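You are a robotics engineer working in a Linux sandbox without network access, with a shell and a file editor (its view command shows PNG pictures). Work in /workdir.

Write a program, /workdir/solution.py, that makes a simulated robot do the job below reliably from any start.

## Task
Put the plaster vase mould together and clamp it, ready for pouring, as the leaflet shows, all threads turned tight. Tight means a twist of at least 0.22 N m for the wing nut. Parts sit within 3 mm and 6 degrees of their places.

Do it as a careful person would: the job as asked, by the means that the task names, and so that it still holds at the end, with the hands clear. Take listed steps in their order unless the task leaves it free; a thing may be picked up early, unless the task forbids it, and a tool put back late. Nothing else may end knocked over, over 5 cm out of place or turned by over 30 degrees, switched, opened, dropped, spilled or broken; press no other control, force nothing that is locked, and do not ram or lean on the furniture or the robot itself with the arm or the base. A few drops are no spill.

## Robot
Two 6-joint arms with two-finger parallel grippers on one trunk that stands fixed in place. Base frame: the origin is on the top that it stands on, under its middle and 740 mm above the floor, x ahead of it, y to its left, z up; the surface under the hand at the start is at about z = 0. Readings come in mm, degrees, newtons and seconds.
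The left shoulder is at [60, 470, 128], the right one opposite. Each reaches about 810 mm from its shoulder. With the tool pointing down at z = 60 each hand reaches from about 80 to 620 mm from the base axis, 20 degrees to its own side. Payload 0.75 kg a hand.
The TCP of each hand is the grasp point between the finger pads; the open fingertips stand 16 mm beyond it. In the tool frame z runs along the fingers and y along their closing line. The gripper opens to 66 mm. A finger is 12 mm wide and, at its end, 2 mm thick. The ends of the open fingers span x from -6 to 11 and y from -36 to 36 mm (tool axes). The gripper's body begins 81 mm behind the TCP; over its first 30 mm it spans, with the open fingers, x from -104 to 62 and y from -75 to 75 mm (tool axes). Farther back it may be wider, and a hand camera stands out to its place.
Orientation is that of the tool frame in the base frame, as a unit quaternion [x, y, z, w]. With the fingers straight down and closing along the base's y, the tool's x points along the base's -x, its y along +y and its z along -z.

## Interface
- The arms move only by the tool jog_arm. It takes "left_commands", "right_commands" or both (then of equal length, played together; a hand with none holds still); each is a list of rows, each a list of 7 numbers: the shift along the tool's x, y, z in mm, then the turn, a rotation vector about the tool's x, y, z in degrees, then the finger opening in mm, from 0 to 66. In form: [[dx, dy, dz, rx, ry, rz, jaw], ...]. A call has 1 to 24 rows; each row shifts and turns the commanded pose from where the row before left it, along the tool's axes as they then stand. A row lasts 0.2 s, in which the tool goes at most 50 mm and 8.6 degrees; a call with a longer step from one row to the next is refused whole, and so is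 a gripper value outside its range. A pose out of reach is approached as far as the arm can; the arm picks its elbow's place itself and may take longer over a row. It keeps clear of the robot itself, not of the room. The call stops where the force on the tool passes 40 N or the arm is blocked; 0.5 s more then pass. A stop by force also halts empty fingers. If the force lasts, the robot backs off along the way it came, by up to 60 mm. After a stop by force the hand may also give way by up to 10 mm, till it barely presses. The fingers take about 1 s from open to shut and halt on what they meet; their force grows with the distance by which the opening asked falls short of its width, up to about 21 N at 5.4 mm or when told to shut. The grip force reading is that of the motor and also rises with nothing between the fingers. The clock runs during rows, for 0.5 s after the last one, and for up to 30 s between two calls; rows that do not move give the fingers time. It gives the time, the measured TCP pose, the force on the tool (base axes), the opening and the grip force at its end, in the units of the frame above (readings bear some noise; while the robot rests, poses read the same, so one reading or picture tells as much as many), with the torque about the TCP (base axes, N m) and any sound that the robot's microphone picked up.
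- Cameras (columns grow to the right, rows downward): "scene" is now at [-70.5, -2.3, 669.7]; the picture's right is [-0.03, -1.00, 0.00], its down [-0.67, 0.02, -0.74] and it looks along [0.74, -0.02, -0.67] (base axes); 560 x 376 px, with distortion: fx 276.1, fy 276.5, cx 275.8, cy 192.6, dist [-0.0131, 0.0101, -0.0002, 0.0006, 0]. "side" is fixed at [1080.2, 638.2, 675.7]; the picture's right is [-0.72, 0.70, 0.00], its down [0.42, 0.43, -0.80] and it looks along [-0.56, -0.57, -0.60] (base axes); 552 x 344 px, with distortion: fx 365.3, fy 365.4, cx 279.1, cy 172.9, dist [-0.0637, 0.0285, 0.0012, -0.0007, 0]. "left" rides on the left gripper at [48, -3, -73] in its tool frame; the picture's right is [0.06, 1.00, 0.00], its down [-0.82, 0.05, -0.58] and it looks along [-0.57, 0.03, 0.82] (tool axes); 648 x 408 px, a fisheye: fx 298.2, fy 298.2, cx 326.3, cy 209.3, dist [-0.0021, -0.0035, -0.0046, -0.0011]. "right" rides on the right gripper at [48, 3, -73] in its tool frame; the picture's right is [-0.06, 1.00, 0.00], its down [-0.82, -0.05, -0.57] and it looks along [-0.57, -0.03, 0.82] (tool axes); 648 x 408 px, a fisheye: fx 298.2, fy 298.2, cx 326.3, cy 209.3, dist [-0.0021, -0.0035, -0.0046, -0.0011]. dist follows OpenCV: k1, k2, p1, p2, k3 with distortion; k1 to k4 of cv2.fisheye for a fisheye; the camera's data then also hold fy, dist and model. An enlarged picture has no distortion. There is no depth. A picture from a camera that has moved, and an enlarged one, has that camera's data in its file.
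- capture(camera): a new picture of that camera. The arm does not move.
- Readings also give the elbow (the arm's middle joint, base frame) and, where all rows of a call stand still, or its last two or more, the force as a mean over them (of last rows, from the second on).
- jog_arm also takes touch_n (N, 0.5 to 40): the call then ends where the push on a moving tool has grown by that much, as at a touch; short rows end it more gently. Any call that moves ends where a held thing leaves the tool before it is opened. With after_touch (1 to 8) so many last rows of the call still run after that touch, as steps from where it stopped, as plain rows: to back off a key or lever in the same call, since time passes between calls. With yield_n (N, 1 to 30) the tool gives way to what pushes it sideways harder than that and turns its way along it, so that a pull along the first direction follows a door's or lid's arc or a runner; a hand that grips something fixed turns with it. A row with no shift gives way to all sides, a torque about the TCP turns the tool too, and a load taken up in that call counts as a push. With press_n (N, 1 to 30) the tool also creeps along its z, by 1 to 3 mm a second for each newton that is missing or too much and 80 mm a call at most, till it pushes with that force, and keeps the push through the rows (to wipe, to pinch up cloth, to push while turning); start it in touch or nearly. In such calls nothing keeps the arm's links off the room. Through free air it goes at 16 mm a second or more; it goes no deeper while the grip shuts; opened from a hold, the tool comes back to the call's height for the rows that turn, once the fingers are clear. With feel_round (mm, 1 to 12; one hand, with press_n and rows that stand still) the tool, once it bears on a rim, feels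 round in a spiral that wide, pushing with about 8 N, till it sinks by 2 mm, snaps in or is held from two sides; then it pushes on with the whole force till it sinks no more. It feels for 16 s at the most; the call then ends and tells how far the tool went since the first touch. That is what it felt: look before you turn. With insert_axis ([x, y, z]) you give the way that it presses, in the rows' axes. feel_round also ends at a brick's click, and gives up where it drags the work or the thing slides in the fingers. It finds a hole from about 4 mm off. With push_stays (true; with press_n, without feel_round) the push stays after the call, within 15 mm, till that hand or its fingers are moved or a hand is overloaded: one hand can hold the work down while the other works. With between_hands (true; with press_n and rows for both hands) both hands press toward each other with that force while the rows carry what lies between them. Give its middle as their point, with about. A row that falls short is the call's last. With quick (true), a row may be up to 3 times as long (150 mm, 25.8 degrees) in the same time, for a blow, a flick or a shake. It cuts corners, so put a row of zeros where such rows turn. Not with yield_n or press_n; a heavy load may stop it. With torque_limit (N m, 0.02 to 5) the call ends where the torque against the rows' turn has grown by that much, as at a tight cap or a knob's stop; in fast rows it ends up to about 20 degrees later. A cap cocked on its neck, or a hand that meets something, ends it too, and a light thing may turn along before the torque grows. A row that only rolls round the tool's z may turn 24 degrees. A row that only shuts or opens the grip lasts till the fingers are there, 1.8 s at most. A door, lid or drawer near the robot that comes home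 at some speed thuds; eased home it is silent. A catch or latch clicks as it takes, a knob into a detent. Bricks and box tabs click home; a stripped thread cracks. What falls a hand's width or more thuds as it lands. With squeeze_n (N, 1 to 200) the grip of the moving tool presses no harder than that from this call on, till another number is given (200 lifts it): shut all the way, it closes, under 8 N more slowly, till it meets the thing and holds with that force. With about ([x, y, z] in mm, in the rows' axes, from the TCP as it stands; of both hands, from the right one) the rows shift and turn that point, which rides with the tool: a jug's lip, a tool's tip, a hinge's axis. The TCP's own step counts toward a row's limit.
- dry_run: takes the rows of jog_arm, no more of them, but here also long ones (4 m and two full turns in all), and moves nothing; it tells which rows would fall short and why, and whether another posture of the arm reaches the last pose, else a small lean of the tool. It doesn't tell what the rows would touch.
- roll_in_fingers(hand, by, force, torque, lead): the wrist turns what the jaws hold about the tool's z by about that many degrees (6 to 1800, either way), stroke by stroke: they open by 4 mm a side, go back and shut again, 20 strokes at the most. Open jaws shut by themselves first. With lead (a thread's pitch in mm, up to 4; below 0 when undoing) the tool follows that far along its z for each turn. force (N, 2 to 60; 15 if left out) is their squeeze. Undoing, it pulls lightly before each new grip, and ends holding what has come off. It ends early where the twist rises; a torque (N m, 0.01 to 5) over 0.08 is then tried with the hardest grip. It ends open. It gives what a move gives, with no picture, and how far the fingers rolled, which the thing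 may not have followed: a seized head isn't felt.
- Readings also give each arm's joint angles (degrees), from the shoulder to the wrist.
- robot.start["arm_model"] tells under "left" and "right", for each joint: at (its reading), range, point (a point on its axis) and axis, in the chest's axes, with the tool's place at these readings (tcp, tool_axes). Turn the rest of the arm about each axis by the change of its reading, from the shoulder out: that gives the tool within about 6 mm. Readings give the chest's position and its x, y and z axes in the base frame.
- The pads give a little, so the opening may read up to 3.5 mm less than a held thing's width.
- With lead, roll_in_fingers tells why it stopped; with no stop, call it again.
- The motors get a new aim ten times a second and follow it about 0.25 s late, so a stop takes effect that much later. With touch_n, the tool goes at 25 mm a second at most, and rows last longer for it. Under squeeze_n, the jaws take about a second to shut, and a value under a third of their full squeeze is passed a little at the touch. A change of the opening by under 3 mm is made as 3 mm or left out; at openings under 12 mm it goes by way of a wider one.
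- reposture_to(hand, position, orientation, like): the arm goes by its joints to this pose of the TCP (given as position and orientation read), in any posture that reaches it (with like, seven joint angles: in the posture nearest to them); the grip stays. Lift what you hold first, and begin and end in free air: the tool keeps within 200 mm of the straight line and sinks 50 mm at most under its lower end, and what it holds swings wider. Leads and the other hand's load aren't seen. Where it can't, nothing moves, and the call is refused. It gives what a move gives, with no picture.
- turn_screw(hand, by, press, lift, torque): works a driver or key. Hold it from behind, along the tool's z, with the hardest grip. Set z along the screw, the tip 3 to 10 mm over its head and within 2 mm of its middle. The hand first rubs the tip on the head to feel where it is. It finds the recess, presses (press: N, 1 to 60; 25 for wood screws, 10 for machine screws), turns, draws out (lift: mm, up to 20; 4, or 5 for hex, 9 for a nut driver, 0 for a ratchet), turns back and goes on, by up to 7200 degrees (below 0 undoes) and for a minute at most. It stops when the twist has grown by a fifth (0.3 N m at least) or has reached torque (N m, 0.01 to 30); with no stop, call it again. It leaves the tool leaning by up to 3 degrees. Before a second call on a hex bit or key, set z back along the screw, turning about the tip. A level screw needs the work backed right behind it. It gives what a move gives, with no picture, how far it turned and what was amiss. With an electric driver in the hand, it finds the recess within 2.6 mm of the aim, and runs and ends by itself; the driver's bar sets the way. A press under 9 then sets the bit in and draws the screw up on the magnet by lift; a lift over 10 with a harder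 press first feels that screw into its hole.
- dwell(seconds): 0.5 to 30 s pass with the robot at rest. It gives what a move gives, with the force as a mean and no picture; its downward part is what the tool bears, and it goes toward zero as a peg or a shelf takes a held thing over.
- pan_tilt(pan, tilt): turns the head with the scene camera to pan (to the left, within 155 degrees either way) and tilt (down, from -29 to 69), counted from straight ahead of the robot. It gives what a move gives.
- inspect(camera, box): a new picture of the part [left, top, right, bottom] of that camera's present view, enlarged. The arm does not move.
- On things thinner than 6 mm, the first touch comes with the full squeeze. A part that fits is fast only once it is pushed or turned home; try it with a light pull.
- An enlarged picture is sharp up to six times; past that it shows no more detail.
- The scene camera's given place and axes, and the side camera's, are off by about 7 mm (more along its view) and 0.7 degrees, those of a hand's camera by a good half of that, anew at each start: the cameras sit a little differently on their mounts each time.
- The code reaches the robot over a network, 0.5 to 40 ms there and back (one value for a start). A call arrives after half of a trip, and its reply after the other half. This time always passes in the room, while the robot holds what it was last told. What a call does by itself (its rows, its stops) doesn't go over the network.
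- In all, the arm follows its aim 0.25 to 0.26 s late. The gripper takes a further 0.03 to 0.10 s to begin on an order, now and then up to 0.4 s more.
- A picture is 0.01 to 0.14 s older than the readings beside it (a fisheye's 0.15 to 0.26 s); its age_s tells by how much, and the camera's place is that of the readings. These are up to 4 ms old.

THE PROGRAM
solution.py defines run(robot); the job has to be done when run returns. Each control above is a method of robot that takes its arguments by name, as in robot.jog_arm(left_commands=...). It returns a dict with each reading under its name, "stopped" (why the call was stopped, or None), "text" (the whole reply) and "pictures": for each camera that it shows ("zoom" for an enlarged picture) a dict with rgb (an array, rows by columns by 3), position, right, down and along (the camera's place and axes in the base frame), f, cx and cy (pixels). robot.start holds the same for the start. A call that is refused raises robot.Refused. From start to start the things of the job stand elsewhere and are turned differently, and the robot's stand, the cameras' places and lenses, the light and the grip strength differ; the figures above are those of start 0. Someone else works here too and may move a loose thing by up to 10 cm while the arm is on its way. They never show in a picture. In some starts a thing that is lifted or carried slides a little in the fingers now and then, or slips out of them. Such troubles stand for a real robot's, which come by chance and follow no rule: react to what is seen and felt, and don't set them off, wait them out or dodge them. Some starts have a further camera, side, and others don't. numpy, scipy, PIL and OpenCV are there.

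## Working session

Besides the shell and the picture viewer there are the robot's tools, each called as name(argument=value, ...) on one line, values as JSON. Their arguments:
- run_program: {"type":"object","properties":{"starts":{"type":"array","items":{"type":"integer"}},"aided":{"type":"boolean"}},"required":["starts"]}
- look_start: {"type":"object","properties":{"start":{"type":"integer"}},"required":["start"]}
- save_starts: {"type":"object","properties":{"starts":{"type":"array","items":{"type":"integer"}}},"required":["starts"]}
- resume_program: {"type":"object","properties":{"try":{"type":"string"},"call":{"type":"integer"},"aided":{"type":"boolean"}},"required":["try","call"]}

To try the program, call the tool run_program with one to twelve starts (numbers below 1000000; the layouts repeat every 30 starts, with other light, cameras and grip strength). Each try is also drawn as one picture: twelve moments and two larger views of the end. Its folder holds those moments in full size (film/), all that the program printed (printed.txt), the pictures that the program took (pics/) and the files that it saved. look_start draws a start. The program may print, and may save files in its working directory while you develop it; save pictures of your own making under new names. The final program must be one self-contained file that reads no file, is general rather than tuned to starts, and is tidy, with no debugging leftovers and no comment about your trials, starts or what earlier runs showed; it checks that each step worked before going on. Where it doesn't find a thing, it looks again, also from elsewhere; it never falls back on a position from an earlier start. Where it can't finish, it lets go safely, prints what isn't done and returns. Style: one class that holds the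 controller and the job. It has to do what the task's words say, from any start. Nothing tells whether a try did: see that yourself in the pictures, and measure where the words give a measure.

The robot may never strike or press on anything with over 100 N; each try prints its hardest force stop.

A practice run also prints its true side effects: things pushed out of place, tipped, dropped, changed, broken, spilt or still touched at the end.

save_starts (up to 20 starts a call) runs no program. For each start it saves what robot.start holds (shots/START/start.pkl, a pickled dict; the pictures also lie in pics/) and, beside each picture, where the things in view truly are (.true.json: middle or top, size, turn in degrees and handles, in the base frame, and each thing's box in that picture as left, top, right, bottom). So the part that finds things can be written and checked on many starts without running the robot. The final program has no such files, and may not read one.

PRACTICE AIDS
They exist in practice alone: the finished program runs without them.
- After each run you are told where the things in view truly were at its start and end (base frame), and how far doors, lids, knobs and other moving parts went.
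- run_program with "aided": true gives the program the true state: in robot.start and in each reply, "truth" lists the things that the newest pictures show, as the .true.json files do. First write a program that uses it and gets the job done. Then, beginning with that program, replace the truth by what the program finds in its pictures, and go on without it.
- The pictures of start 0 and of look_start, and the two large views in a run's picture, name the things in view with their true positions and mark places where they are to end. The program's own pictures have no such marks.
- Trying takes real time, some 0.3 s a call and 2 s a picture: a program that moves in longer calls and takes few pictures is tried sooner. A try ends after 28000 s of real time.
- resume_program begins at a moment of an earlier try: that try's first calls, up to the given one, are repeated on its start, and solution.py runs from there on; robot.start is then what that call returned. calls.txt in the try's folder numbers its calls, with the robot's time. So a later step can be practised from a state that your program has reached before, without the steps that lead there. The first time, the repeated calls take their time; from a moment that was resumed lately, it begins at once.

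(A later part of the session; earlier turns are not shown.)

```bash
cd /workdir; cat src/40_vision.py src/45_find.py
```

```text
# ---------------------------------------------------------------- pictures

def view_of(picture):
    """An enlarged picture with its camera, whose pose takes camera axes to the base frame."""
    u, _, v = np.linalg.svd(np.c_[picture["right"], picture["down"], picture["along"]])
    rgb = cv2.GaussianBlur(np.asarray(picture["rgb"], np.float32), (0, 0), 0.8)
    size = np.array(rgb.shape[1::-1])
    return Record(pose=pose(u @ v, picture["position"]), rgb=rgb, size=size, frame=np.array([(0, 0), size - 1]),
                  f=np.array([picture["f"], picture.get("fy", picture["f"])]),
                  centre=np.array([picture["cx"], picture["cy"]]),
                  blockers=[], edges={})


def stitched(tiles):
    """One picture from enlarged pictures that were taken from the same place."""
    f = tiles[0]["f"]
    corners = np.array([(np.array([[0, 0], tile["rgb"].shape[1::-1]]) - 0.5 - (tile["cx"], tile["cy"])) * f / tile["f"]
                        for tile in tiles])
    centre = -0.5 - corners[:, 0].min(0)
    size = tuple((corners[:, 1].max(0) + centre).astype(int).tolist())
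    total, weight = 0, 1e-6
    for tile in tiles:
        k = f / tile["f"]
        warp = np.array([[k, 0, centre[0] - k * tile["cx"]], [0, k, centre[1] - k * tile["cy"]]])
        ramp = np.minimum.outer(*[np.minimum(np.arange(n) + 0.1, np.arange(n)[::-1] + 0.1) for n in tile["rgb"].shape[:2]])
        ramp = cv2.warpAffine(ramp.astype(np.float32), warp, size)[..., None]
        total = total + ramp * cv2.warpAffine(tile["rgb"], warp, size, flags=cv2.INTER_CUBIC,
                                              borderMode=cv2.BORDER_REPLICATE)
        weight = weight + ramp
    return {**tiles[0], "rgb": total / weight, "cx": centre[0], "cy": centre[1]}


def project(view, points):
    """Pixels of points in the base frame."""
    p = (points - view.pose[:3, 3]) @ view.pose[:3, :3]
    return p[..., :2] / np.maximum(p[..., 2:], 1.0) * view.f + view.centre


def on_plane(view, pixels, z):
    """Where the rays through pixels meet the height z."""
    flat = (np.asarray(pixels, float) - view.centre) / view.f
    rays = np.concatenate([flat, np.ones_like(flat[..., :1])], axis=-1) @ view.pose[:3, :3].T
    return view.pose[:3, 3] + rays * (z - view.pose[2, 3]) / np.minimum(rays[..., 2:], -1e-3)


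def in_view(view, pixels, margin=2):
    low, high = np.maximum(view.frame[0], 0), np.minimum(view.frame[1], view.size - 1)
    return np.all((pixels >= low + margin) & (pixels <= high - margin), axis=-1)


def sample(image, pixels):
    """Bilinear values of an image at a two-dimensional array of pixels."""
    return cv2.remap(image, pixels.astype(np.float32), None, cv2.INTER_LINEAR, borderMode=cv2.BORDER_REPLICATE)


def hidden(eye, points, bodies, slack=1.0):
    """Which points are hidden from the eye by bodies, a list of (mesh, pose)."""
    rays = points - eye
    reach = norm(rays, axis=1)
    rays = (rays / reach[:, None]).astype(np.float32)
    result = np.zeros(len(points), bool)
    for body, T in bodies:
        middle = apply(T, body.middle) - eye
        near = np.flatnonzero(~result & (norm(np.cross(rays, middle), axis=1) < body.radius))
        if not len(near):
            continue
        corners = (apply(T, body.points) - eye)[body.faces]
        normals = body.normals @ T[:3, :3].T
        height = np.sum(normals * corners[:, 0], axis=1)
        front = height < 0
        corners, normals, height = corners[front], normals[front], height[front]
        inside = np.ones((len(near), len(corners)), bool)
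        for i in range(3):
            inside &= rays[near] @ np.cross(corners[:, i], corners[:, i - 2]).T.astype(np.float32) <= 0
        ray, face = np.nonzero(inside)
        depth = height[face] / np.minimum(np.sum(rays[near[ray]] * normals[face], axis=1), -1e-9)
        result[near[ray[depth < reach[near[ray]] - slack]]] = True
    return result


def edge_points(view, body, T, others=(), count=260):
    """Evenly spread points on the edges that show, their edges' directions, and the share of edge that shows."""
    eye = view.pose[:3, 3]
    facing = np.sum(body.normals * (apply(inv(T), eye) - body.points[body.faces[:, 0]]), axis=1) > 0
    a, b = facing[body.pairs].T
    chosen = np.flatnonzero((a != b) | (body.sharp & a))
    ends = body.points[body.edges[chosen]]
    pixels = np.clip(project(view, apply(T, ends)), -0.3 * view.size, 1.3 * view.size)
    run = np.r_[0, np.cumsum(norm(pixels[:, 1] - pixels[:, 0], axis=1) + 1e-6)]
    spots = np.arange(0.5, count) * run[-1] / count
    k = np.searchsorted(run, spots) - 1
    part = ((spots - run[k]) / (run[k + 1] - run[k]))[:, None]
    points = ends[k, 0] * (1 - part) + ends[k, 1] * part
    along = unit(ends[k, 1] - ends[k, 0])
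    world = apply(T, points)
    keep = in_view(view, project(view, world), 4) & (apply(inv(view.pose), world)[:, 2] > 10)
    keep[keep] = ~hidden(eye, world[keep], [(body, T), *others, *view.blockers], 2.5)
    return Record(points=points[keep], along=along[keep], share=keep.mean())


def edge_frames(view, T, found):
    """Pixels of edge points and the unit normals of their edges in the picture."""
    pixels = project(view, apply(T, found.points))
    tangents = unit(project(view, apply(T, found.points + 0.2 * found.along)) - pixels)
    return pixels, np.c_[-tangents[:, 1], tangents[:, 0]]


def nearest_steps(view, pixels, normals, span):
    """For each pixel: the distance along its normal to the likeliest step in colour, and a weight for it."""
    steps = np.arange(-span - 2, span + 3)
    line = pixels[:, None] + steps[None, :, None] * normals[:, None]
    side = np.c_[normals[:, 1], -normals[:, 0]][:, None]
    profile = sum(sample(view.rgb, line + k * side) for k in (-2, -1, 0, 1, 2)) / 5
    slope = norm(profile[:, 2:] - profile[:, :-2], axis=2)
    left, mid, right = slope[:, :-2], slope[:, 1:-1], slope[:, 2:]
    strength = np.where((mid >= left) & (mid > right), mid / (profile[:, 2:-2].mean(2) + 20), 0)
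    merit = strength / (strength + 0.15) * np.exp(-(steps[2:-2] / span) ** 2)
    best = (np.arange(len(pixels)), merit.argmax(1))
    fine = 0.5 * (left - right)[best] / np.minimum((left - 2 * mid + right)[best], -1e-6)
    return steps[2:-2][best[1]] + np.clip(fine, -0.5, 0.5), np.clip((strength[best] - 0.02) / 0.1, 0, 1)


def pixel_motion(view, T, points, normals):
    """How far each edge point moves along its normal for each component of a nudge of T."""
    world = apply(T, points)
    here = project(view, world)
    pull = np.stack([np.sum((project(view, world + 0.1 * e) - here) * normals, axis=1) / 0.1 for e in np.eye(3)], 1)
    return np.c_[pull, np.cross(world - T[:3, 3], pull)]


def fit(view, body, T, spread, others=(), spans=(12, 8, 5, 3, 2), prior=None, count=260):
    """Moves the pose T until the body's edges lie on those in the view.

    spread is how far (mm, radians) the six parts of a nudge may be expected to take the pose from prior.
    Gives the pose, the share of visible edge that was matched (score), and the share of edge that is visible.
    """
    prior = T if prior is None else prior
    stiffness = np.diag(1 / np.asarray(spread, float) ** 2)
    for span in spans:
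        found = edge_points(view, body, T, others, count)
        if len(found.points) <= 8:
            return Record(pose=T, score=0.0, share=0.0, certainty=stiffness)
        pixels, normals = edge_frames(view, T, found)
        gap, weight = nearest_steps(view, pixels, normals, span)
        J = pixel_motion(view, T, found.points, normals)
        step, away = np.zeros(6), offset(T, prior)
        for scale in np.geomspace(span, max(span / 4, 0.7), 6):
            w = weight / (1 + ((gap - J @ step) / scale) ** 2) ** 2 / (3 * max(scale, 1.0) ** 2) * 260 / count
            certainty = J.T @ (J * w[:, None]) + stiffness
            step = np.linalg.solve(certainty, J.T @ (w * gap) - stiffness @ away)
        T = nudged(T, step)
        score = np.mean(np.sqrt(weight) * np.exp(-((gap - J @ step) / 1.5) ** 2))
    return Record(pose=T, score=score, share=found.share, certainty=certainty)


def edge_maps(view, blur):
    """For eight directions of the normal: how near each pixel lies to an edge that runs that way."""
    if blur not in view.edges:
        gx, gy = (cv2.Sobel(np.log(np.maximum(view.rgb, 0) + 20), cv2.CV_32F, *d, scale=0.25) for d in ((1, 0), (0, 1)))
        xx, yy, xy = (gx * gx).sum(2), (gy * gy).sum(2), (gx * gy).sum(2)
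        strength = np.clip((np.sqrt(xx + yy) - 0.04) / 0.15, 0, 1)
        angle = 0.5 * np.arctan2(2 * xy, xx - yy)
        disc = cv2.getStructuringElement(cv2.MORPH_ELLIPSE, (blur | 1, blur | 1))
        maps = []
        for k in range(8):
            spread = cv2.GaussianBlur(cv2.dilate(strength * np.cos(angle - k * np.pi / 8) ** 8, disc), (0, 0), blur / 2)
            maps.append(spread - 0.6 * cv2.blur(spread, (8 * blur, 8 * blur)))
        view.edges[blur] = np.array(maps)
    return view.edges[blur]


def slide(view, body, guesses, reach, others=(), keep=4, blur=5):
    """Slides each guessed pose level over the view by up to reach (mm); the best placings, best first."""
    maps, results = edge_maps(view, blur), []
    for T in guesses:
        found = edge_points(view, body, T, others, 140)
        if len(found.points) < 20:
            continue
        pixels, normals = edge_frames(view, T, found)
        bins = np.round(np.arctan2(normals[:, 1], normals[:, 0]) * 8 / np.pi).astype(int) % 8
        world = apply(T, found.points)
        motion = np.stack([project(view, world + e) - pixels for e in np.eye(3)[:2]], 1)
        pitch = max(0.7 * blur / norm(motion, axis=2).mean(), reach / 22)
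        grid = np.mgrid[-reach:reach + 1e-3:pitch, -reach:reach + 1e-3:pitch].reshape(2, -1).T
        grid = grid[norm(grid, axis=1) <= reach * 1.05]
        spots = np.clip(pixels[:, None] + grid @ motion, 0, view.size - 1).round().astype(int)
        score = maps[bins[:, None], spots[..., 1], spots[..., 0]].mean(0)
        results.append((score.max(), shifted(T, [*grid[score.argmax()], 0])))
    results.sort(key=lambda r: -r[0])
    return [T for _, T in results[:keep]]



def silhouette(view, body, T):
    """Mask of the pixels that a body covers."""
    mask = np.zeros(view.rgb.shape[:2], np.uint8)
    points = apply(T, body.points)
    ahead = (apply(inv(view.pose), points)[:, 2] > 5)[body.faces].all(1)
    for corners in (np.clip(project(view, points), -2e4, 2e4) * 8).astype(np.int32)[body.faces[ahead]]:
        cv2.fillConvexPoly(mask, corners, 1, shift=3)
    return mask


# ---------------------------------------------------------------- finding things

TABLE = np.array([[120.0, -580.0], [650.0, 580.0]])
SEEN, NEAR_SEEN = 0.55, 0.4


def scale_at(view, point):
    """Pixels to the millimetre at a point."""
    return view.f[0] / max(apply(inv(view.pose), point)[2], 10)


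def around(view, point, radius, scale):
    """The part of a view that lies round a point, resampled to a scale."""
    k = min(scale / scale_at(view, point), 2.0)
    half = int(1.25 * radius * scale_at(view, point) * k) + 12
    shift = half - project(view, point) * k
    rgb = cv2.GaussianBlur(view.rgb, (0, 0), 0.5 / k) if k < 0.7 else view.rgb
    rgb = cv2.warpAffine(rgb, np.c_[np.eye(2) * k, shift], (2 * half, 2 * half), borderMode=cv2.BORDER_REPLICATE)
    return Record(pose=view.pose, rgb=rgb, size=np.array([2 * half] * 2), f=view.f * k, centre=view.centre * k + shift,
                  frame=view.frame * k + shift, blockers=view.blockers, edges={})


def by_its_marks(view, T, others):
    """A collar's pose, turned so that its four dark marks lie where the view shows them."""
    angles = rad(np.arange(-45, 315, 1.5))
    points = apply(T, [arc(radius, z, angles) for radius, z in ((47.4, 4), (47.4, 9), (47.4, 14), (46.5, COLLAR_HEIGHT))])
    pixels, bodies = project(view, points), [(mesh(COLLAR_RING), T), *others, *view.blockers]
    shown = in_view(view, pixels) & ~hidden(view.pose[:3, 3], points.reshape(-1, 3), bodies).reshape(4, -1)
    bright = np.log(np.maximum(sample(view.rgb, pixels).mean(2), 0) + 10)
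    dip = np.maximum(np.minimum(np.roll(bright, 4, 1), np.roll(bright, -4, 1)) - bright, 0) * shown
    dip = sum(np.roll(dip.reshape(-1, 60).sum(0), k) for k in (-1, 0, 1))
    return T @ yawed(angles[dip.argmax()])


def locate(view, kind, guesses, reach, others=(), tilt=0.1, keep=4):
    """The best fit of a thing within reach (mm) of one of the guessed poses."""
    body = MESH[kind]
    middles = np.array([apply(T, body.middle) for T in guesses])
    radius = body.radius + reach + np.ptp(middles, axis=0).max() / 2
    small = around(view, middles.mean(0), radius, 2 / (body.radius / 25) ** 0.5)
    spread = (8, 8, 5, tilt, tilt, 0.2)
    fits = [fit(small, body, T, spread, others, (9, 6, 4, 3), count=160)
            for T in slide(small, body, guesses, reach, others, keep)]
    if not fits:
        return Record(pose=guesses[0], score=0.0, share=0.0)
    best = max(fits, key=lambda found: found.score)
    if kind == "collar":
        best.pose = by_its_marks(view, best.pose, others)
    first = int(np.clip(3 * view.f[0] / small.f[0], 3, 12))
    return fit(view, body, best.pose, spread, others, (first, (first + 3) // 2, 3))


def tinted(view, kind):
    """Mask of the pixels that have a kind's colour."""
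    r, g, b = np.moveaxis(np.log((view.rgb + 3) / (view.grey + 3)), 2, 0)
    return np.all([(low < v) & (v < high) for v, (low, high) in zip((r - g, g - b, g), TINT[kind])], axis=0).astype(np.uint8)


def patch(view, low, high):
    """Mask of a box on the table."""
    return silhouette(view, mesh(block(low, high)), np.eye(4))


def floor_under(board, point):
    return BOARD_TOP if np.all(np.abs(apply(inv(board), point)[:2]) < BOARD_HALF) else 0.0


def resting(kind, R, point, floor):
    """The pose of a thing that is turned by R, has its middle over a point and lies on a floor."""
    T = pose(R, point - R @ MESH[kind].middle)
    return raised(T, floor - apply(T, MESH[kind].points)[:, 2].min())


def ways_to_lie(view, kind, pixel, board):
    """Poses in which a thing would show its colour at a pixel: a list for each way that it can lie."""
    ways = []
    for k, R in enumerate(RESTS[kind]):
        height = np.ptp(MESH[kind].points @ R[2]) * {"base": 0.05, "side": 0.8}.get(kind, 0.5)
        floor = floor_under(board, on_plane(view, pixel, BOARD_TOP + height)) + (12 if kind == "yoke" and not k else 0)
        point = on_plane(view, pixel, floor + height)
        period = PERIOD[kind] if abs(R[2, 2]) > 0.9 else 360
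        step = {"base": 8, "yoke": 8, "hoop": 12, "collar": 90}.get(kind, 20)
        ways.append([resting(kind, rot("z", rad(a)) @ R, point, floor) for a in range(0, max(period, 1), step)])
    return ways


def search(view, kind, count, board, others):
    """Up to count things of a kind that the view shows besides the other bodies."""
    body, found = MESH[kind], []
    left = cv2.morphologyEx(tinted(view, kind), cv2.MORPH_OPEN, np.ones((3, 3)))
    left &= patch(view, (*TABLE[0], 0), (*TABLE[1], 90 if kind == "side" else 30))
    for other in [*others, *view.blockers]:
        left &= 1 - cv2.dilate(silhouette(view, *other), np.ones((5, 5)))
    for _ in range(count + 5):
        gap = int(body.radius * 0.2 * scale_at(view, on_plane(view, view.size / 2, 0))) | 1
        _, labels = cv2.connectedComponents(cv2.dilate(left, np.ones((gap, gap))))
        labels *= left
        if len(found) == count or not labels.any():
            break
        blob = (labels == np.bincount(labels.ravel())[1:].argmax() + 1).astype(np.uint8)
        pixels = np.argwhere(blob)[:, ::-1]
        scale = scale_at(view, on_plane(view, pixels.mean(0), 30))
        if len(pixels) < 0.06 * (body.radius * scale) ** 2:
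            break
        middle = pixels.mean(0)
        if kind == "side":
            depth = cv2.blur(blob.astype(np.float32), (int(30 * scale),) * 2)
            middle = np.argwhere(depth == depth.max())[0, ::-1]
        bodies = [*others, *[(body, T) for T in found]]
        best = Record(score=0.0)
        for guesses in ways_to_lie(view, kind, middle, board):
            tried = locate(view, kind, guesses, min(0.8 * body.radius, 45), bodies, 0.25 if kind == "nut" else 0.05)
            mask = silhouette(view, body, tried.pose)
            near = np.sum(blob & mask) / min(len(pixels), 0.25 * mask.sum() + 1)
            tried.score *= min(1.0, near + 0.3) * min(1.0, tried.share / 0.3)
            if tried.score > best.score:
                best = tried
            if best.score > 0.78:
                break
        if best.score > SEEN:
            found.append(best.pose)
            left &= 1 - cv2.dilate(silhouette(view, body, best.pose), np.ones((7, 7)))
        else:
            left &= 1 - blob
    return found


def wide_fit(view, kind, guesses, spread):
    """Fits a big, flat thing: first so that it covers most of its colour, then to that colour's outline."""
    body = MESH[kind]
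    mask = cv2.morphologyEx(tinted(view, kind), cv2.MORPH_CLOSE, np.ones((7, 7))).astype(np.float32)
    plain = Record(**{**vars(view), "rgb": cv2.GaussianBlur(np.dstack([60 + 120 * mask] * 3), (0, 0), 1.5)})
    worth = lambda T: np.sum(mask[::2, ::2][silhouette(view, body, T)[::2, ::2] > 0] - 0.5)
    T = max(guesses, key=worth)
    for size in np.repeat([2, 1, 0.4], 4):
        T = max([T] + [nudged(T, sign * size * step) for step in np.diag(spread)[[0, 1, 5]] for sign in (1, -1)], key=worth)
    best = fit(plain, body, T, spread, spans=(20, 12, 8, 5), count=500)
    back = unit(T[:3, 3] - view.pose[:3, 3]) * spread[2]
    for _ in range(2):
        starts = [shifted(best.pose, k * back + (0, y, 0)) for k in (-1, 0, 1) for y in (-30, -15, -6, 0, 6, 15, 30)]
        best = max((fit(view, body, start, spread, spans=(6, 4, 3), count=400) for start in starts),
                   key=lambda found: found.score)
    return best


def grounded(eye, kind, T, board):
    """A pose moved along the line of sight till the thing lies on its floor, and levelled if it nearly stands."""
    middle = apply(T, MESH[kind].middle)
    if lean_of(T) < rad(1.2 if kind == "base" else 7) and kind != "funnel":
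        T = shifted(yawed(yaw_of(T)), middle - rot("z", yaw_of(T)) @ MESH[kind].middle)
    sight = unit(middle - eye)
    points = apply(T, MESH[kind].points)
    under = np.array([floor_under(board, point) for point in points])
    gap = min((np.min(points[:, 2] - under) - rest for rest in {"yoke": (0, 12), "base": (2.9,)}.get(kind, (0,))), key=abs)
    return shifted(T, -sight * gap / sight[2]) if abs(gap) < (6 if kind in ("nut", "funnel") else 10) else T


def track(view, body, T, spread, others, count=300):
    """Fits a body that lies within a few millimetres of a pose."""
    scale = scale_at(view, apply(T, body.middle))
    spans = [max(int(reach * scale), 3) for reach in (5, 3.5, 2.5, 1.5, 1, 0.6)]
    found = fit(view, body, T, spread, others, spans, count=count)
    if body is MESH["collar"]:
        turned = fit(view, body, by_its_marks(view, found.pose, others), spread, others, spans[3:], count=count)
        return max(found, turned, key=lambda found: found.score)
    return found


def misfit(kind, T, seat):
    """How far a part is from its seat; under 1 it sits."""
    middle = MESH[kind].middle
    shift, turn = apply(T, middle) - apply(seat, middle), rotvec(T[:3, :3] @ seat[:3, :3].T)
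    return max(norm(shift[:2]) / 2.5, abs(shift[2]) / 2, norm(turn[:2]) / rad(3.5),
               abs(turn[2]) / rad(4.5) * (PERIOD[kind] > 0))
```

```bash
cd /workdir; cat src/50_room.py src/52_grips.py 
```

```text
# ---------------------------------------------------------------- room to move

CELL, MAP_CORNER, MAP_SIZE = 2.0, np.array([0.0, -800.0]), np.array([420, 800])
# A finger's sections: z, its range in x, and its inner and outer face from the half opening.
FINGER = np.array([(-78, -24, 24, 3, 23), (-48, -28, 28, 3, 22), (-30, -18, 18, 3, 22.5), (16, -2, 9.5, 0, 2.2)])
PADS = np.array([3.0, 0.0, 10.0])
HAND_BLOCKS = [block((-24, -78, -104), (24, 78, -77)), block((20, -14, -97), (62, 14, -72)),
               block((-122, -32, -150), (-40, 32, -95)), block((-50, -32, -230), (45, 32, -104))]


def cloud(body, pitch):
    """Points all over a body's faces."""
    parts = []
    for corners in body.points[body.faces]:
        lengths = norm(corners - corners[[1, 2, 0]], axis=1)
        a, b, tip = np.roll(corners, -lengths.argmin(), axis=0)
        across, along = (np.linspace(0, 1, int(length / pitch) + 2)[:, None] for length in (lengths.min(), lengths.max()))
        parts.append((tip + along[:, None] * (a + across * (b - a) - tip)).reshape(-1, 3))
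    points = np.vstack(parts)
    return points[np.unique(np.round(points / pitch) @ (1e8, 1e4, 1), return_index=True)[1]]


def finger_section(z):
    return [np.interp(z, FINGER[:, 0], column) for column in FINGER.T[1:]]


def finger_points(depths):
    """Points round both shut fingers, and the way in which each moves as they open."""
    points = np.array([(x, s * y, z, 0, s / 2, 0) for z in depths for low, high, inner, outer in [finger_section(z)]
                       for x in np.linspace(low, high, 4) for y in (inner, outer) for s in (1, -1)])
    return points[:, :3], points[:, 3:]


CLOUD = {kind: cloud(body, 1.3) for kind, body in MESH.items()}
SPARSE = {kind: cloud(body, 8) for kind, body in MESH.items()}
TIPS, KNUCKLES = finger_points(np.arange(16, -30, -4)), finger_points(range(-32, -79, -11))
PALM = cloud(mesh(*HAND_BLOCKS), 14)


def cells(points):
    return tuple(np.moveaxis(np.clip((points[..., :2] - MAP_CORNER) / CELL, 0, MAP_SIZE - 1).astype(int), -1, 0))


def terrain(things):
    """Height maps of the table with things on it; each is widened by the margin (mm) that is its key."""
    heights = np.zeros(MAP_SIZE, np.float32)
    for thing in things:
        points = apply(thing.pose, CLOUD[thing.kind])
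        np.maximum.at(heights, cells(points), points[:, 2].astype(np.float32))
    ground = {0: heights}
    for k in range(1, 19):
        heights = cv2.dilate(heights, cv2.getStructuringElement(cv2.MORPH_RECT if k % 3 == 2 else cv2.MORPH_CROSS, (3, 3)))
        if k in (1, 2, 4, 8, 12, 18):
            ground[2 * k] = heights
    return ground


def spread_over(poses, points):
    """Points (one set, or a set for each pose) as each of the poses places them."""
    return points @ np.swapaxes(poses[..., :3, :3], -1, -2) + poses[..., None, :3, 3]


def crowding(ground, points, *levels):
    """The cost of each set of points: that of the dearest level (margin, headroom, cost) which it breaks."""
    where = cells(points)
    return np.max([np.where((points[..., 2] < ground[margin][where] + headroom).any(-1), cost, 0)
                   for margin, headroom, cost in levels], axis=0)


def arm_crowding(arm, q, opening, ground):
    """The cost of coming close to things, for an array of postures; infinite where the arm would touch."""
    elbow, wrist, tool = true_links(arm, q)
    upper_arm = spread_over(elbow, np.linspace((0, 0, 60), (0, 0, UPPER_ARM[2]), 12) - UPPER_ARM)
    forearm = spread_over(wrist, np.linspace((-FOREARM, 0, 0), (0, 0, 0), 10))
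    opening = np.reshape(opening, (-1, 1, 1))
    tips, knuckles = (spread_over(tool, points + opening * ways) for points, ways in (TIPS, KNUCKLES))
    body = np.concatenate([knuckles, spread_over(tool, PALM)], axis=1)
    return (crowding(ground, tips, (0, -8, np.inf), (0, -2, 20.0), (0, 0.5, 4.0), (2, 0.5, 2.0), (4, 0.5, 0.8), (8, 0, 0.3))
            + crowding(ground, body, (2, 1, np.inf), (4, 4, 4.0), (8, 7, 1.5), (16, 12, 0.5))
            + crowding(ground, upper_arm, (24, 15, np.inf), (36, 30, 1.0))
            + crowding(ground, forearm, (36, 30, np.inf), (36, 60, 1.0)))


def strain(arm, tools):
    """How awkward an array of tool poses is for an arm; infinite where it can't take them."""
    span, lean = span_of(arm, tools), np.arccos(np.clip(-tools[..., 2, 2], -1, 1))
    cost = np.full(span.shape, np.inf)
    near = (span < FULL_SPAN) & (span > 165) & (lean < rad(75))
    q = true_joints(arm, tools[near])
    slack = np.minimum(q - JOINT_LOW, JOINT_HIGH - q).min(-1)
    cost[near] = (np.where(slack < 0, np.inf, 3 * np.clip(1 - slack / 0.2, 0, 1) ** 2) + (lean[near] / rad(40)) ** 2
                  + np.maximum(span[near] - 565, 0) ** 2 / 900)
    return cost


def hand_mesh(opening):
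    """The fingers and their carriers, as they hide things from the hand's camera."""
    shapes = FINGER[1:], [(-70, -24, 24, 15, 52), (-40, -24, 24, 15, 50), (-29, -14, 14, 15, 46)]
    return mesh(plain=[loft([[(x, s * (opening / 2 + y), z)
                              for x, y in ((low, inner), (high, inner), (high, outer), (low, outer))[::s]]
                             for z, low, high, inner, outer in shape]) for shape in shapes for s in (1, -1)])


def line(arm, first, last, near, stride, turn=5):
    """Postures that take the tool along a straight line, starting out from the posture near."""
    count = steps_between(first, last, stride, turn)
    poses = np.array([between(first, last, k / count) for k in range(1, count + 1)])
    return np.unwrap(np.vstack([near, true_joints(arm, within_reach(arm, poses))]), axis=0)[1:]


def route(arm, goal, ground, headroom):
    """Postures that take the tool up as far as need be, across and down to a goal."""
    here, end = true_links(arm, arm.q)[2], true_joints(arm, goal)
    load = np.zeros((0, 3)) if arm.load is None else apply(inv(arm.grip.tool), SPARSE[arm.load.kind])
    points = np.vstack([*[at + arm.opening * ways for at, ways in (TIPS, KNUCKLES)], PALM, load])
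    options = []
    for height in np.arange(min(here[2, 3], goal[2, 3]), 360, 15):
        up, down = (line(arm, T, raised(T, max(height - T[2, 3], 0)), q, 22) for T, q in ((here, arm.q), (goal, end)))
        up, down = (np.clip(leg, JOINT_LOW - 0.03, JOINT_HIGH + 0.03) for leg in (up, down))
        tools = true_links(arm, np.linspace(up[-1], down[-1], 21))[2]
        count = int(np.ceil(max(norm(np.diff(tools[:, :3, 3], axis=0), axis=1).max() * 20 / 32,
                                np.abs(up[-1] - down[-1]).sum() / rad(11), 1)))
        fine = np.linspace(up[-1], down[-1], 3 * count + 1)
        cost = (crowding(ground, spread_over(true_links(arm, fine)[2], points),
                         (2, headroom + 2, 100), (8, headroom + 8, 10), (16, headroom + 15, 1)).max()
                + min(arm_crowding(arm, fine, arm.opening, ground).max(), 200) + height / 200)
        options.append((cost, [*up, up[-1], *fine[3::3], *down[::-1], end]))
    return min(options, key=lambda option: option[0])[1]


# ---------------------------------------------------------------- grips

def pinch(point, axis, reach, cost, depth=6.0, gap=8.0, seats=True, x=3.0):
    """A place to take a thing: across what lies within reach of a point along an axis, so deep behind the fingertips.

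    The fingers open by gap beside it; seats tells whether it may go into the mould so; x is its place across the pads.
    """
    return Record(point=np.array(point, float), axis=np.array(axis, float), reach=reach, cost=cost,
                  depth=depth, gap=gap, seats=seats, x=x)


def radial(degrees, radius=1.0, z=0.0):
    return arc(radius, z, rad([degrees]))[0]


def in_wing(degrees):
    return radial(degrees)[[0, 2, 1]]


PINCHES = {
    "base": [pinch((x, 0, 96), radial(a), 9, 0) for x in (-ROD_X, ROD_X) for a in range(0, 180, 15)],
    "side": [pinch(radial(a, 35, 62), radial(a), 16, (a / 30) ** 2, 7, 6) for a in (-30, -15, 0, 15, 30)],
    "hoop": [pinch((0, y, 9), (1, 0, 0), 8, 0) for y in (-62, 62)]
    + [pinch(radial(a, 50.4, 9), radial(a), 4, 1, seats=False) for a in range(0, 360, 15) if abs(a % 180 - 90) > 20],
    "collar": [pinch(radial(a, 34, z), radial(a), 15, cost, 7, 6) for a in range(0, 360, 15)
               for z, cost in ((11, 0), (15, 1))],
    "yoke": [pinch((x, 0, 7), (0, 1, 0), 25, abs(x) / 20, 4) for x in (-35, 0, 35)],
    "funnel": [pinch((0, 0, 47), radial(a), 30, 0.5, 5) for a in range(0, 180, 15)]
    + [pinch(radial(a, 25.5, 48), radial(a), 4, 1) for a in range(0, 360, 20)],
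    "nut": [pinch((0, 0, 6), (0, 1, 0), 10, 0, 3.5, x=1.5), pinch((0, 0, 17), (1, 0, 0), 25, 0.5, 5, 6, seats=False)]
    + [pinch((0, y, 5.5), UP, 7, cost, depth, 5, seats=False)
       for y, depth, cost in ((0, 4, 1), (6.5, 4, 2.5), (-6.5, 4, 2.5))]
    + [pinch((s * 14.2, 0, 12.3), in_wing(-s * 32.7), 9, cost, depth, 5, seats=False) for s in (1, -1)
       for depth, cost in ((6, 0), (3.5, 4))]
    + [pinch((s * 6, 0, 10.3), in_wing(s * 35.3), 22, 3, 5, 6, seats=False) for s in (1, -1)],
}


def grips_of(kind):
    """All ways to take a thing: the tool's poses in its frame, with widths, openings and costs."""
    found = []
    for place in PINCHES[kind]:
        away = CLOUD[kind] - place.point
        along = away @ place.axis
        ends = along[(norm(np.cross(away, place.axis), axis=1) < 0.6 * place.depth) & (np.abs(along) < place.reach)]
        middle, width = place.point + place.axis * (ends.max() + ends.min()) / 2, np.ptp(ends)
        opening = min(width + 2 * place.gap, 66)
        first = unit(np.cross(place.axis, (0, 1, 0) if abs(place.axis[2]) > 1e-3 else UP))
        for angle in np.arange(0, 360, 7.5 if kind in ("nut", "side") else 15):
            ahead = rot(place.axis, rad(angle)) @ first
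            for closing in (place.axis, -place.axis):
                axes = np.c_[np.cross(closing, ahead), closing, ahead]
                tool = pose(axes, middle) @ pose(None, (-place.x, 0, place.depth - 16))
                x, y, z = apply(inv(tool), CLOUD[kind]).T
                low, high, inner, outer = finger_section(z)
                swept = (z < 16.5) & (x > low) & (x < high) & (np.abs(y) < opening / 2 + outer + 2)
                early = np.max(np.abs(y[swept]) - inner[swept], initial=0) - width / 2
                if early < 3.5 and not np.any((z < -66) & (np.abs(x) < 65)):
                    seats = place.seats and (kind != "nut" or ahead[2] < -0.999)
                    found.append((tool, width, opening, place.cost + max(early, 0) ** 2 / 8, seats))
    return table_of(found)


def stud_grips():
    """The ways to take a lying side by its stud, with an edge of each finger flat on the top face."""
    found = []
    for a in range(0, 360, 15):
        ahead, closing = -radial(a, np.cos(rad(13)), np.sin(rad(13))), -radial(a + 90)
        tips = pose(np.c_[np.cross(closing, ahead), closing, ahead], STUD - radial(a, 4.5, 0.5))
        found.append((tips @ pose(None, (-8.65, 0, -16)), 9.5, 22.0, 0.0, False))
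    return table_of(found)


def astride(arm, spot, roll):
    """The tool's pose with a finger on each side of a nut that stands at a spot, and the wrist at a roll."""
    tool = within_reach(arm, pose(DOWNWARD, spot + 20.5 * UP))
    return tool @ yawed(roll - true_joints(arm, tool)[5])


def table_of(grips):
    return Record(**dict(zip(("tool", "width", "opening", "cost", "seats"), map(np.array, zip(*grips)))))


def one_of(grips, k):
    return Record(**{name: values[k] for name, values in vars(grips).items()})


def alike(grips, grip):
    """Which of the grips are much the same as one."""
    change = inv(grip.tool) @ grips.tool
    return (norm(change[:, :3, 3], axis=1) < 12) & (np.trace(change[:, :3, :3], axis1=1, axis2=2) > 1 + 2 * np.cos(rad(20)))


GRIPS = {"stud": stud_grips(), **{kind: grips_of(kind) for kind in PINCHES}}
```

```bash
cd /workdir; cat src/55_plan.py src/57_calibration.py
```

```text
# ---------------------------------------------------------------- planning

MOVE_COST, STAND_OFF = 5.0, 55.0
TRAIL = 180.0  # over this length of a pull the base swings into line behind its rod
SMALL_DROP = 3.0  # a fingertip may touch down so much before what it holds
HAND_OUTLINE = (lambda points: points[ConvexHull(points).vertices])(np.vstack([TIPS[0], KNUCKLES[0], PALM]))
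# A lying nut may be set down lying on a wing, or tipped so little that it falls upright.
NUT_LYING = [rot("x", np.pi / 2) @ rot("z", rad(a)) for a in (-18, 18)]
NUT_TIPPED = [rot(radial(a), rad(27)) for a in (-45, 0, 45)]
# The tool may come at a slant to a grip; the thing then rights itself as the fingers shut.
SLANT_ANGLES = np.array([(0, 0, 0), *[(a, 0, 0) for a in (-24, -12, 12, 24)], (0, 0, -15), (0, 0, 15)])
SLANTS = np.array([nudged(pose(None, PADS), np.r_[0, 0, 0, rad(angles)]) @ pose(None, -PADS) for angles in SLANT_ANGLES])
SLANT_SIZES = norm(SLANT_ANGLES, axis=1)


def free_places(kind, board, ground, pitch=45, margin=16, ways=()):
    """Poses in which a thing can be set down on the board, clear of all else, and where each comes to rest."""
    grid = apply(board, [(x, y, 0) for x in np.arange(-135, 136, pitch) for y in np.arange(-360, 361, pitch)])
    step = 30 if kind == "nut" else 20
    turned = [rot("z", rad(a)) for a in range(0, max(PERIOD[kind], 1), step)]
    rests, standing = list(range(len(turned))), len(turned)
    for R in ways:
        for k, a in enumerate(range(0, 360, step)):
            rests.append(k % standing if R[2, 2] > 0.7 else len(turned))
            turned.append(rot("z", rad(a)) @ R)
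    turned = [resting(kind, R, np.zeros(3), BOARD_TOP) for R in turned]
    poses = np.array([shifted(T, spot * (1, 1, 0)) for spot in grid for T in turned])
    rests = np.add.outer(np.arange(len(grid)) * len(turned), rests).ravel()
    points = spread_over(poses, SPARSE[kind])
    free = np.all(np.abs(apply(inv(board), points)[..., :2]) < BOARD_HALF - 12, axis=(1, 2))
    free &= ground[margin][cells(points)].max(1) < BOARD_TOP + 1
    free &= free[rests]
    return Record(poses=poses[free], rests=np.cumsum(free)[rests[free]] - 1, lift=30, seats=False)


def reach_costs(arm, tools, floors, lifts):
    """The cost of going to each tool pose and away from it, if nothing but the floor were in the way."""
    cost = strain(arm, tools)
    able = np.isfinite(cost)
    if not able.any():
        return cost
    tools, floors, lifts = tools[able], *(np.broadcast_to(v[:, None], able.shape)[able] for v in (floors, lifts))
    blocked = (tools[:, 2, :3] @ HAND_OUTLINE.T).min(1) + tools[:, 2, 3] < floors - 2
    close, cramped = norm(tools[:, :2, 3] - SHOULDER[arm.hand][:2], axis=1) < 330, np.zeros(len(tools))
    cramped[close] = 100 - norm(spread_over(tools[close], HAND_OUTLINE)[..., :2] - SHOULDER[arm.hand][:2], axis=2).min(1)
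    high = tools.copy()
    high[:, 2, 3] += lifts
    back = backed(tools, STAND_OFF)
    cost[able] += (np.where(blocked | (cramped > 28), np.inf, np.maximum(cramped, 0))
                   + 0.5 * strain(arm, within_reach(arm, back))
                   + np.maximum(span_of(arm, high) - FULL_SPAN, 0) ** 2 / 40
                   + np.maximum(span_of(arm, back) - FULL_SPAN, 0) / 10)
    return cost


def room_costs(arm, tools, openings, ground):
    """The cost of coming close to things at each tool pose and on the way there."""
    return np.max([arm_crowding(arm, true_joints(arm, within_reach(arm, backed(tools, back))), openings, ground)
                   for back in (0, 20, STAND_OFF)], axis=0)


def seating_costs(arm, kind, seat, tools, widths, ground):
    """The cost of coming close to things with shut fingers on the way into a seat."""
    stages = [within_reach(arm, pose(None, seat[:3, :3] @ shift) @ tools) for shift in (*APPROACH[kind], (0, 0, 0))]
    return np.max([arm_crowding(arm, true_joints(arm, stage), widths, ground) for stage in stages], axis=0)


def taking_costs(arm, tools, openings, ground):
    """The cost of taking a thing with each of some tool poses, and the slant that suits each."""
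    tools = tools @ SLANTS[:, None]
    cost = reach_costs(arm, tools, np.zeros(len(tools)), np.full(len(tools), 30)) + (SLANT_SIZES[:, None] / 10) ** 1.5
    if (able := np.isfinite(cost)).any():
        cost[able] += room_costs(arm, tools[able], np.minimum(openings + SLANT_SIZES[:, None] / 4, 66)[able], ground)
    return cost.min(0), cost.argmin(0)


def cheapest_moves(arms, kind, start, goals, stops, ground, held):
    """The first of the cheapest series of moves that takes a thing from its start to a goal, by way of some stops.

    goals holds poses, the lift that is needed over them and whether they are seats in the mould.
    held is the arm that has the thing already, if any. The room round a pose is only checked once a series leads over it.
    """
    grips = GRIPS[kind]
    if held:
        grips = Record(**{name: np.array([*values, getattr(held.grip, name)]) for name, values in vars(grips).items()})
    poses, first = np.array([start, *goals.poses, *stops.poses]), len(goals.poses) + 1
    tools, rests = poses[:, None] @ grips.tool, np.r_[:first, first + stops.rests]
    if held:
        tools[:, -1, 2, 3] += SMALL_DROP
    lifts = np.where(np.arange(len(poses)) < first, goals.lift, 30)
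    cost = np.stack([reach_costs(arm, tools, np.full(len(poses), BOARD_TOP), lifts) for arm in arms], axis=1)
    slants, bearable = np.zeros(cost.shape[1:], int), np.full(len(grips.tool), 2.0)
    if held:
        cost[0], bearable[-1] = np.inf, 6
        cost[0, [arm is held for arm in arms].index(True), -1] = 0
    else:
        cost[0], slants[:] = zip(*[taking_costs(arm, tools[0], grips.opening, ground) for arm in arms])
    cost += grips.cost / 2
    cost[:, :, :len(GRIPS[kind].tool)] += [arm.mishaps[kind] for arm in arms]
    if goals.seats:
        cost[1:first, :, ~grips.seats] = np.inf
    cost, unchecked = cost.reshape(len(poses), -1).astype(np.float32), np.arange(len(poses)) > 0
    for _ in range(500):
        rest = np.where(np.arange(len(poses)) < first, 0, np.inf).astype(np.float32)
        rest[0], doubt = np.inf, np.float32(0.6) * unchecked
        for _ in range(3):
            onward = (cost + (rest + doubt)[:, None]).min(0)
            rest[first:] = (cost[first:] + onward).min(1)[stops.rests] + MOVE_COST
        totals = cost + (rest + doubt)[:, None]
        onward, route, ways = totals.min(0), [0], []
        if np.isinf((cost[0] + onward).min()):
            return None
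        while not ways or route[-1] >= first:
            ways.append((cost[route[-1]] + onward).argmin())
            route += [landing := totals[:, ways[-1]].argmin(), rests[landing]]
        if not unchecked[route].any():
            hand, k = divmod(ways[0], len(grips.tool))
            grip = one_of(grips, k)
            grip.opening = min(grip.opening + SLANT_SIZES[slants[hand, k]] / 4, 66)
            return Record(arm=arms[hand], family=kind, grip=grip, approach=grip.tool @ SLANTS[slants[hand, k]],
                          target=poses[route[1]], rest=poses[route[2]], count=len(ways), cost=(cost[0] + onward).min())
        for i in {i for i in route if unchecked[i]}:
            unchecked[i] = False
            for arm, row in zip(arms, cost[i].reshape(len(arms), -1)):
                if (able := np.isfinite(row)).any():
                    row[able] += room_costs(arm, tools[i, able], grips.opening[able], ground)
                    if goals.seats and i < first:
                        near = seating_costs(arm, kind, poses[i], tools[i, able], grips.width[able], ground)
                        row[able] += np.where(near < bearable[able], near, np.inf)
    return None


def next_move(arms, kind, start, goals, ground, board, held=None):
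    """The next move of a thing: straight to a goal if that is easy, or else by way of the board."""
    move = cheapest_moves(arms, kind, start, goals, Record(poses=[], rests=np.zeros(0, int)), ground, held)
    ways = NUT_LYING + NUT_TIPPED if kind == "nut" else ()
    for pitch, margin in ((67.5, 16), (33.75, 8)) if ways else ((45, 16), (22.5, 8)):
        if move is None or (move.cost > MOVE_COST + 3 and margin > 8):
            stops = free_places(kind, board, ground, pitch, margin, ways)
            move = cheapest_moves(arms, kind, start, goals, stops, ground, held) or move
    return move


def seats_for(kind, base, seated):
    """The poses in which a part of this kind may go into the mould next."""
    taken = [thing.pose for thing in seated if thing.kind == kind]
    height, angles, lift = SEAT[kind]
    if kind == "side" and len(taken) < 3:  # the slot towards the robot stays open: the fingers need its room
        towards = (0, 200 * np.sign(base[1, 3]), 0) - base[:3, 3]
        angles = (0, 180, 270 if towards @ base[:3, 1] > 0 else 90)
    poses = [base @ yawed(rad(a), (x, 0, height)) for a in angles for x in ((-ROD_X, ROD_X) if kind == "nut" else (0,))]
    middle = lambda T: apply(T, MESH[kind].middle)
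    gaps = np.array([min([norm(middle(T) - middle(other)) for other in taken], default=45) for T in poses])
    poses = [T for T, gap in zip(poses, gaps) if 20 < gap < (58 if kind == "side" else 200)]
    return Record(poses=poses, lift=lift, seats=True)


def rod_strain(arms, bases):
    """How far bases (an array of x, y, yaw) are from where one hand can work on each rod and both on the mould."""
    shoulders = np.array([apply(arm.stand, SHOULDER[arm.hand])[:2] for arm in arms])
    along = np.c_[np.cos(bases[:, 2]), np.sin(bases[:, 2])]
    reach = lambda shift: np.array([norm((bases[:, :2] + k * shift)[:, None] - shoulders, axis=2) for k in (-1, 1)])
    rods, wrists, middle = reach(ROD_X * along).min(2), reach(162 * along[:, ::-1] * (1, -1)).min(0), reach(0)[0]
    beyond = np.maximum(rods - 535, 0).sum(0) + np.maximum(wrists - 560, 0).sum(1) + np.maximum(middle - 630, 0).sum(1)
    return beyond, np.maximum(middle - 560, 0).sum(1) / 40


def dragged(bases, rods, ways, length):
    """Where bases get to when one of their rods (1 or -1) is drawn along a way; the plate follows like a trailer."""
    heading = lambda angle: np.c_[np.cos(angle), np.sin(angle)]
    front = bases[:, 2] + np.pi * (rods < 0)
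    after = ways + 2 * np.arctan(np.tan(wrapped(front - ways) / 2) * np.exp(-length / TRAIL))
    middles = bases[:, :2] + ROD_X * (heading(front) - heading(after)) + length * heading(ways)
    return np.c_[middles, after - np.pi * (rods < 0)]


def covered(bases, points, margin):
    """Which of the points each of the bases covers with its plate."""
    away = points[:, :2] - bases[:, None, :2]
    cos, sin = np.cos(bases[:, 2:]), np.sin(bases[:, 2:])
    return ((np.abs(away[..., 0] * cos + away[..., 1] * sin) < 100 + margin)
            & (np.abs(away[..., 1] * cos - away[..., 0] * sin) < 65 + margin))


def plan_drag(arms, base, board, things):
    """The first pull of the cheapest way to bring the base within reach, the room it needs and what is in that way."""
    outlines = [apply(thing.pose, SPARSE[thing.kind]) for thing in things]
    outlines = [np.unique(np.round(points[points[:, 2] < 60, :2] / 8), axis=0) * 8 for points in outlines]
    prices = np.array([6.0 if thing.kind in COUNT else 100.0 for thing in things])
    corners = np.array([(x, y, 0) for x in (-100, 100) for y in (-65, 65)])
    here = np.array([[*base[:2, 3], yaw_of(base)]])
    margins = [next((m for m in (10, 5, 0) if not covered(here, points, m).any()), -8) for points in outlines]
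    beam, best = [Record(at=here[0], cost=0.0, hits=np.zeros(len(things), bool), pulls=[], trail=[])], None
    while beam and len(beam[0].pulls) < 4:
        source, rods, ways = (v.ravel() for v in np.meshgrid(range(len(beam)), (-1, 1), rad(np.arange(0, 360, 15))))
        starts, hits, options = np.array([s.at for s in beam])[source], np.array([s.hits for s in beam])[source], []
        trail, astray = [], np.zeros(len(source), bool)
        pushing = np.maximum(-rods * np.cos(ways - starts[:, 2]), 0)
        for length in range(20, 161, 20):
            at = dragged(starts, rods, ways, length)
            trail.append(at)
            hits = hits | np.array([covered(at, points, margin).any(1) for points, margin in zip(outlines, margins)]).T
            plate = apply(inv(board), spread_over(turns(2, at[:, 2]), corners) + np.c_[at[:, :2], 0 * ways][:, None])
            astray |= np.any(np.abs(plate[..., :2]) > BOARD_HALF + 25, axis=(1, 2))
            overhang = np.maximum(np.abs(plate[..., :2]) - BOARD_HALF + 5, 0).max((1, 2))
            cost = np.array([s.cost for s in beam])[source] + 3 + length * (0.01 + 0.02 * pushing)
            beyond, awkward = rod_strain(arms, at)
            merit = cost + hits @ prices + 0.15 * (beyond + 8 * (beyond > 0)) + awkward + overhang / 4 + 1e3 * astray
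            for k in np.argsort(merit)[:30]:
                before = beam[source[k]]
                options.append(Record(at=at[k], cost=cost[k], hits=hits[k], merit=merit[k], done=beyond[k] == 0,
                                      pulls=[*before.pulls, (rods[k], ways[k], length)],
                                      trail=[*before.trail, *[t[k] for t in trail]]))
        options.sort(key=lambda option: option.merit)
        finished = [option for option in options if option.done][:1] + ([best] if best else [])
        best = min(finished, key=lambda option: option.merit, default=None)
        beam = list({tuple(np.round(o.at / (20, 20, 0.2))): o for o in options[::-1] if not o.done}.values())
        beam = sorted(beam, key=lambda option: option.merit)[:40]
    return best


def grip_along(arms, family, poses, grounds, extra):
    """The hand and the grip of a family that suit a thing best all along a series of its poses.

    grounds holds the room round the first of these poses or round more of them; extra adds to each grip's cost.
    """
    grips, options = GRIPS[family], []
    tools, zeros = np.array(poses)[:, None] @ grips.tool, np.zeros(len(poses))
    for arm in arms:
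        cost = 1.5 * reach_costs(arm, tools, zeros, zeros).mean(0) + grips.cost + arm.mishaps[family] + extra
        if (able := np.isfinite(cost)).any():
            cost[able] += np.max([room_costs(arm, stage[able], grips.opening[able], ground)
                                  for stage, ground in zip(tools, grounds)], axis=0)
            grip = one_of(grips, cost.argmin())
            options.append(Record(arm=arm, family=family, grip=grip, approach=grip.tool, cost=cost.min()))
    return min([option for option in options if np.isfinite(option.cost)], key=lambda option: option.cost, default=None)


def grip_for_pull(arms, base, rod, shift, ground):
    """The grip on one of the base's rods that suits a pull best."""
    tools = GRIPS["base"].tool
    extra = np.where(tools[:, 0, 3] * rod > 0, 3 - 3 * ((base @ tools)[:, :3, 1] @ unit(shift)) ** 2, np.inf)
    return grip_along(arms, "base", [shifted(base, shift * part) for part in (0, 0.5, 1)], [ground], extra)


def rising(side, board, twist):
    """The poses of a lying side whose stud is lifted and twisted: straight up at first, then over its lower edge."""
    step, poses = (lean_of(side) - rad(6)) / 8, [side]
    floor = floor_under(board, apply(side, STUD))
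    for k in range(8):
        pivot = pose(None, apply(poses[-1], STUD if k < 5 else (15, 0, 0)))
        T = pivot @ yawed(twist / 8) @ pose(rot(unit(np.cross(poses[-1][:3, 2], UP)), step)) @ inv(pivot) @ poses[-1]
        poses.append(raised(T, floor - 0.4 * k - apply(T, MESH["side"].points)[:, 2].min()))
    return poses


def grip_for_rise(arms, side, board, ground):
    """The grip on a lying side's stud, with the twist, that stands it up best."""
    askew, options = (side @ GRIPS["stud"].tool)[:, 2, 1], []
    for twist in rad([0, -20, 20]):
        poses = rising(side, board, twist)
        if move := grip_along(arms, "stud", poses, [ground] * len(poses), 20 * askew ** 2 + 12 * abs(twist)):
            move.twist = twist
            options.append(move)
    return min(options, key=lambda option: option.cost, default=None)


# ---------------------------------------------------------------- calibration

# How far off these may be: the joints' zeros, the arm's stand, and the turn of the hand's camera about the fingertips.
ERROR_SPREAD = np.r_[rad([2, 2, 2, 2.5, 2.5, 2.5]), 12, 10, 6, rad([0.5, 0.5, 1.5, 0.5, 0.5, 0.5])]
SIGHT_NOISE = np.diag(np.r_[0.8, 0.8, 0.8, rad([0.3, 0.3, 0.2])] ** 2)


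def with_errors(arm, errors):
    """The calibration of an arm that has these errors."""
    tips, level = pose(None, (3, 0, 12)), pose(None, SHOULDER[arm.hand])
    return Record(hand=arm.hand, zeros=errors[:6], stand=nudged(level, errors[6:12]) @ inv(level),
                  mount=nudged(tips, np.r_[0, 0, 0, errors[12:]]) @ inv(tips) @ arm.plain_mount)


def camera_at(arm, q):
    return true_links(arm, q)[2] @ arm.mount


def sight_error(arm, errors, q, seen, base):
    """How far from its place the base appears when the camera sees it so, and how that changes with the errors."""
    miss = lambda e: offset(camera_at(with_errors(arm, e), q) @ seen, base)
    here = miss(errors)
    return here, np.array([(miss(errors + 0.01 * e) - here) * 100 for e in np.diag(ERROR_SPREAD)]).T / ERROR_SPREAD


def solve_errors(arm, sightings, base):
    """The errors that explain the sightings of the base best, and their covariance."""
    errors = np.zeros(len(ERROR_SPREAD))
    for _ in range(4):
        certainty = np.diag(ERROR_SPREAD ** -2)
        pull = certainty @ errors
        for q, seen, noise in sightings:
            miss, J = sight_error(arm, errors, q, seen, base)
            weighted = np.linalg.solve(noise, J).T
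            certainty, pull = certainty + weighted @ J, pull + weighted @ miss
        errors = errors - np.linalg.solve(certainty, pull)
    return errors, inv(certainty)


def viewpoints(arm, point, distances, ground, random):
    """Easy postures, well above everything, from which the hand's camera looks at a point."""
    tools = pose(DOWNWARD) @ turns(2, random.uniform(-np.pi, np.pi, 3000))
    leans = Rotation.from_rotvec(random.normal(0, (0.45, 0.45, 0), (3000, 3)))
    tools[:, :3, :3] = leans.as_matrix() @ tools[:, :3, :3]
    aims = apply(arm.mount, np.outer(random.uniform(*distances, 3000), (0, -0.15, 1)))
    tools[:, :3, 3] = point - np.einsum("nij,nj->ni", tools[:, :3, :3], aims)
    tools = tools[strain(arm, tools) < 2.5]
    q = true_joints(arm, tools)
    low = crowding(ground, spread_over(tools, np.vstack([TIPS[0], PALM])), (36, 45, 1))
    return q[low + arm_crowding(arm, q, 60, ground) == 0][:40]
```

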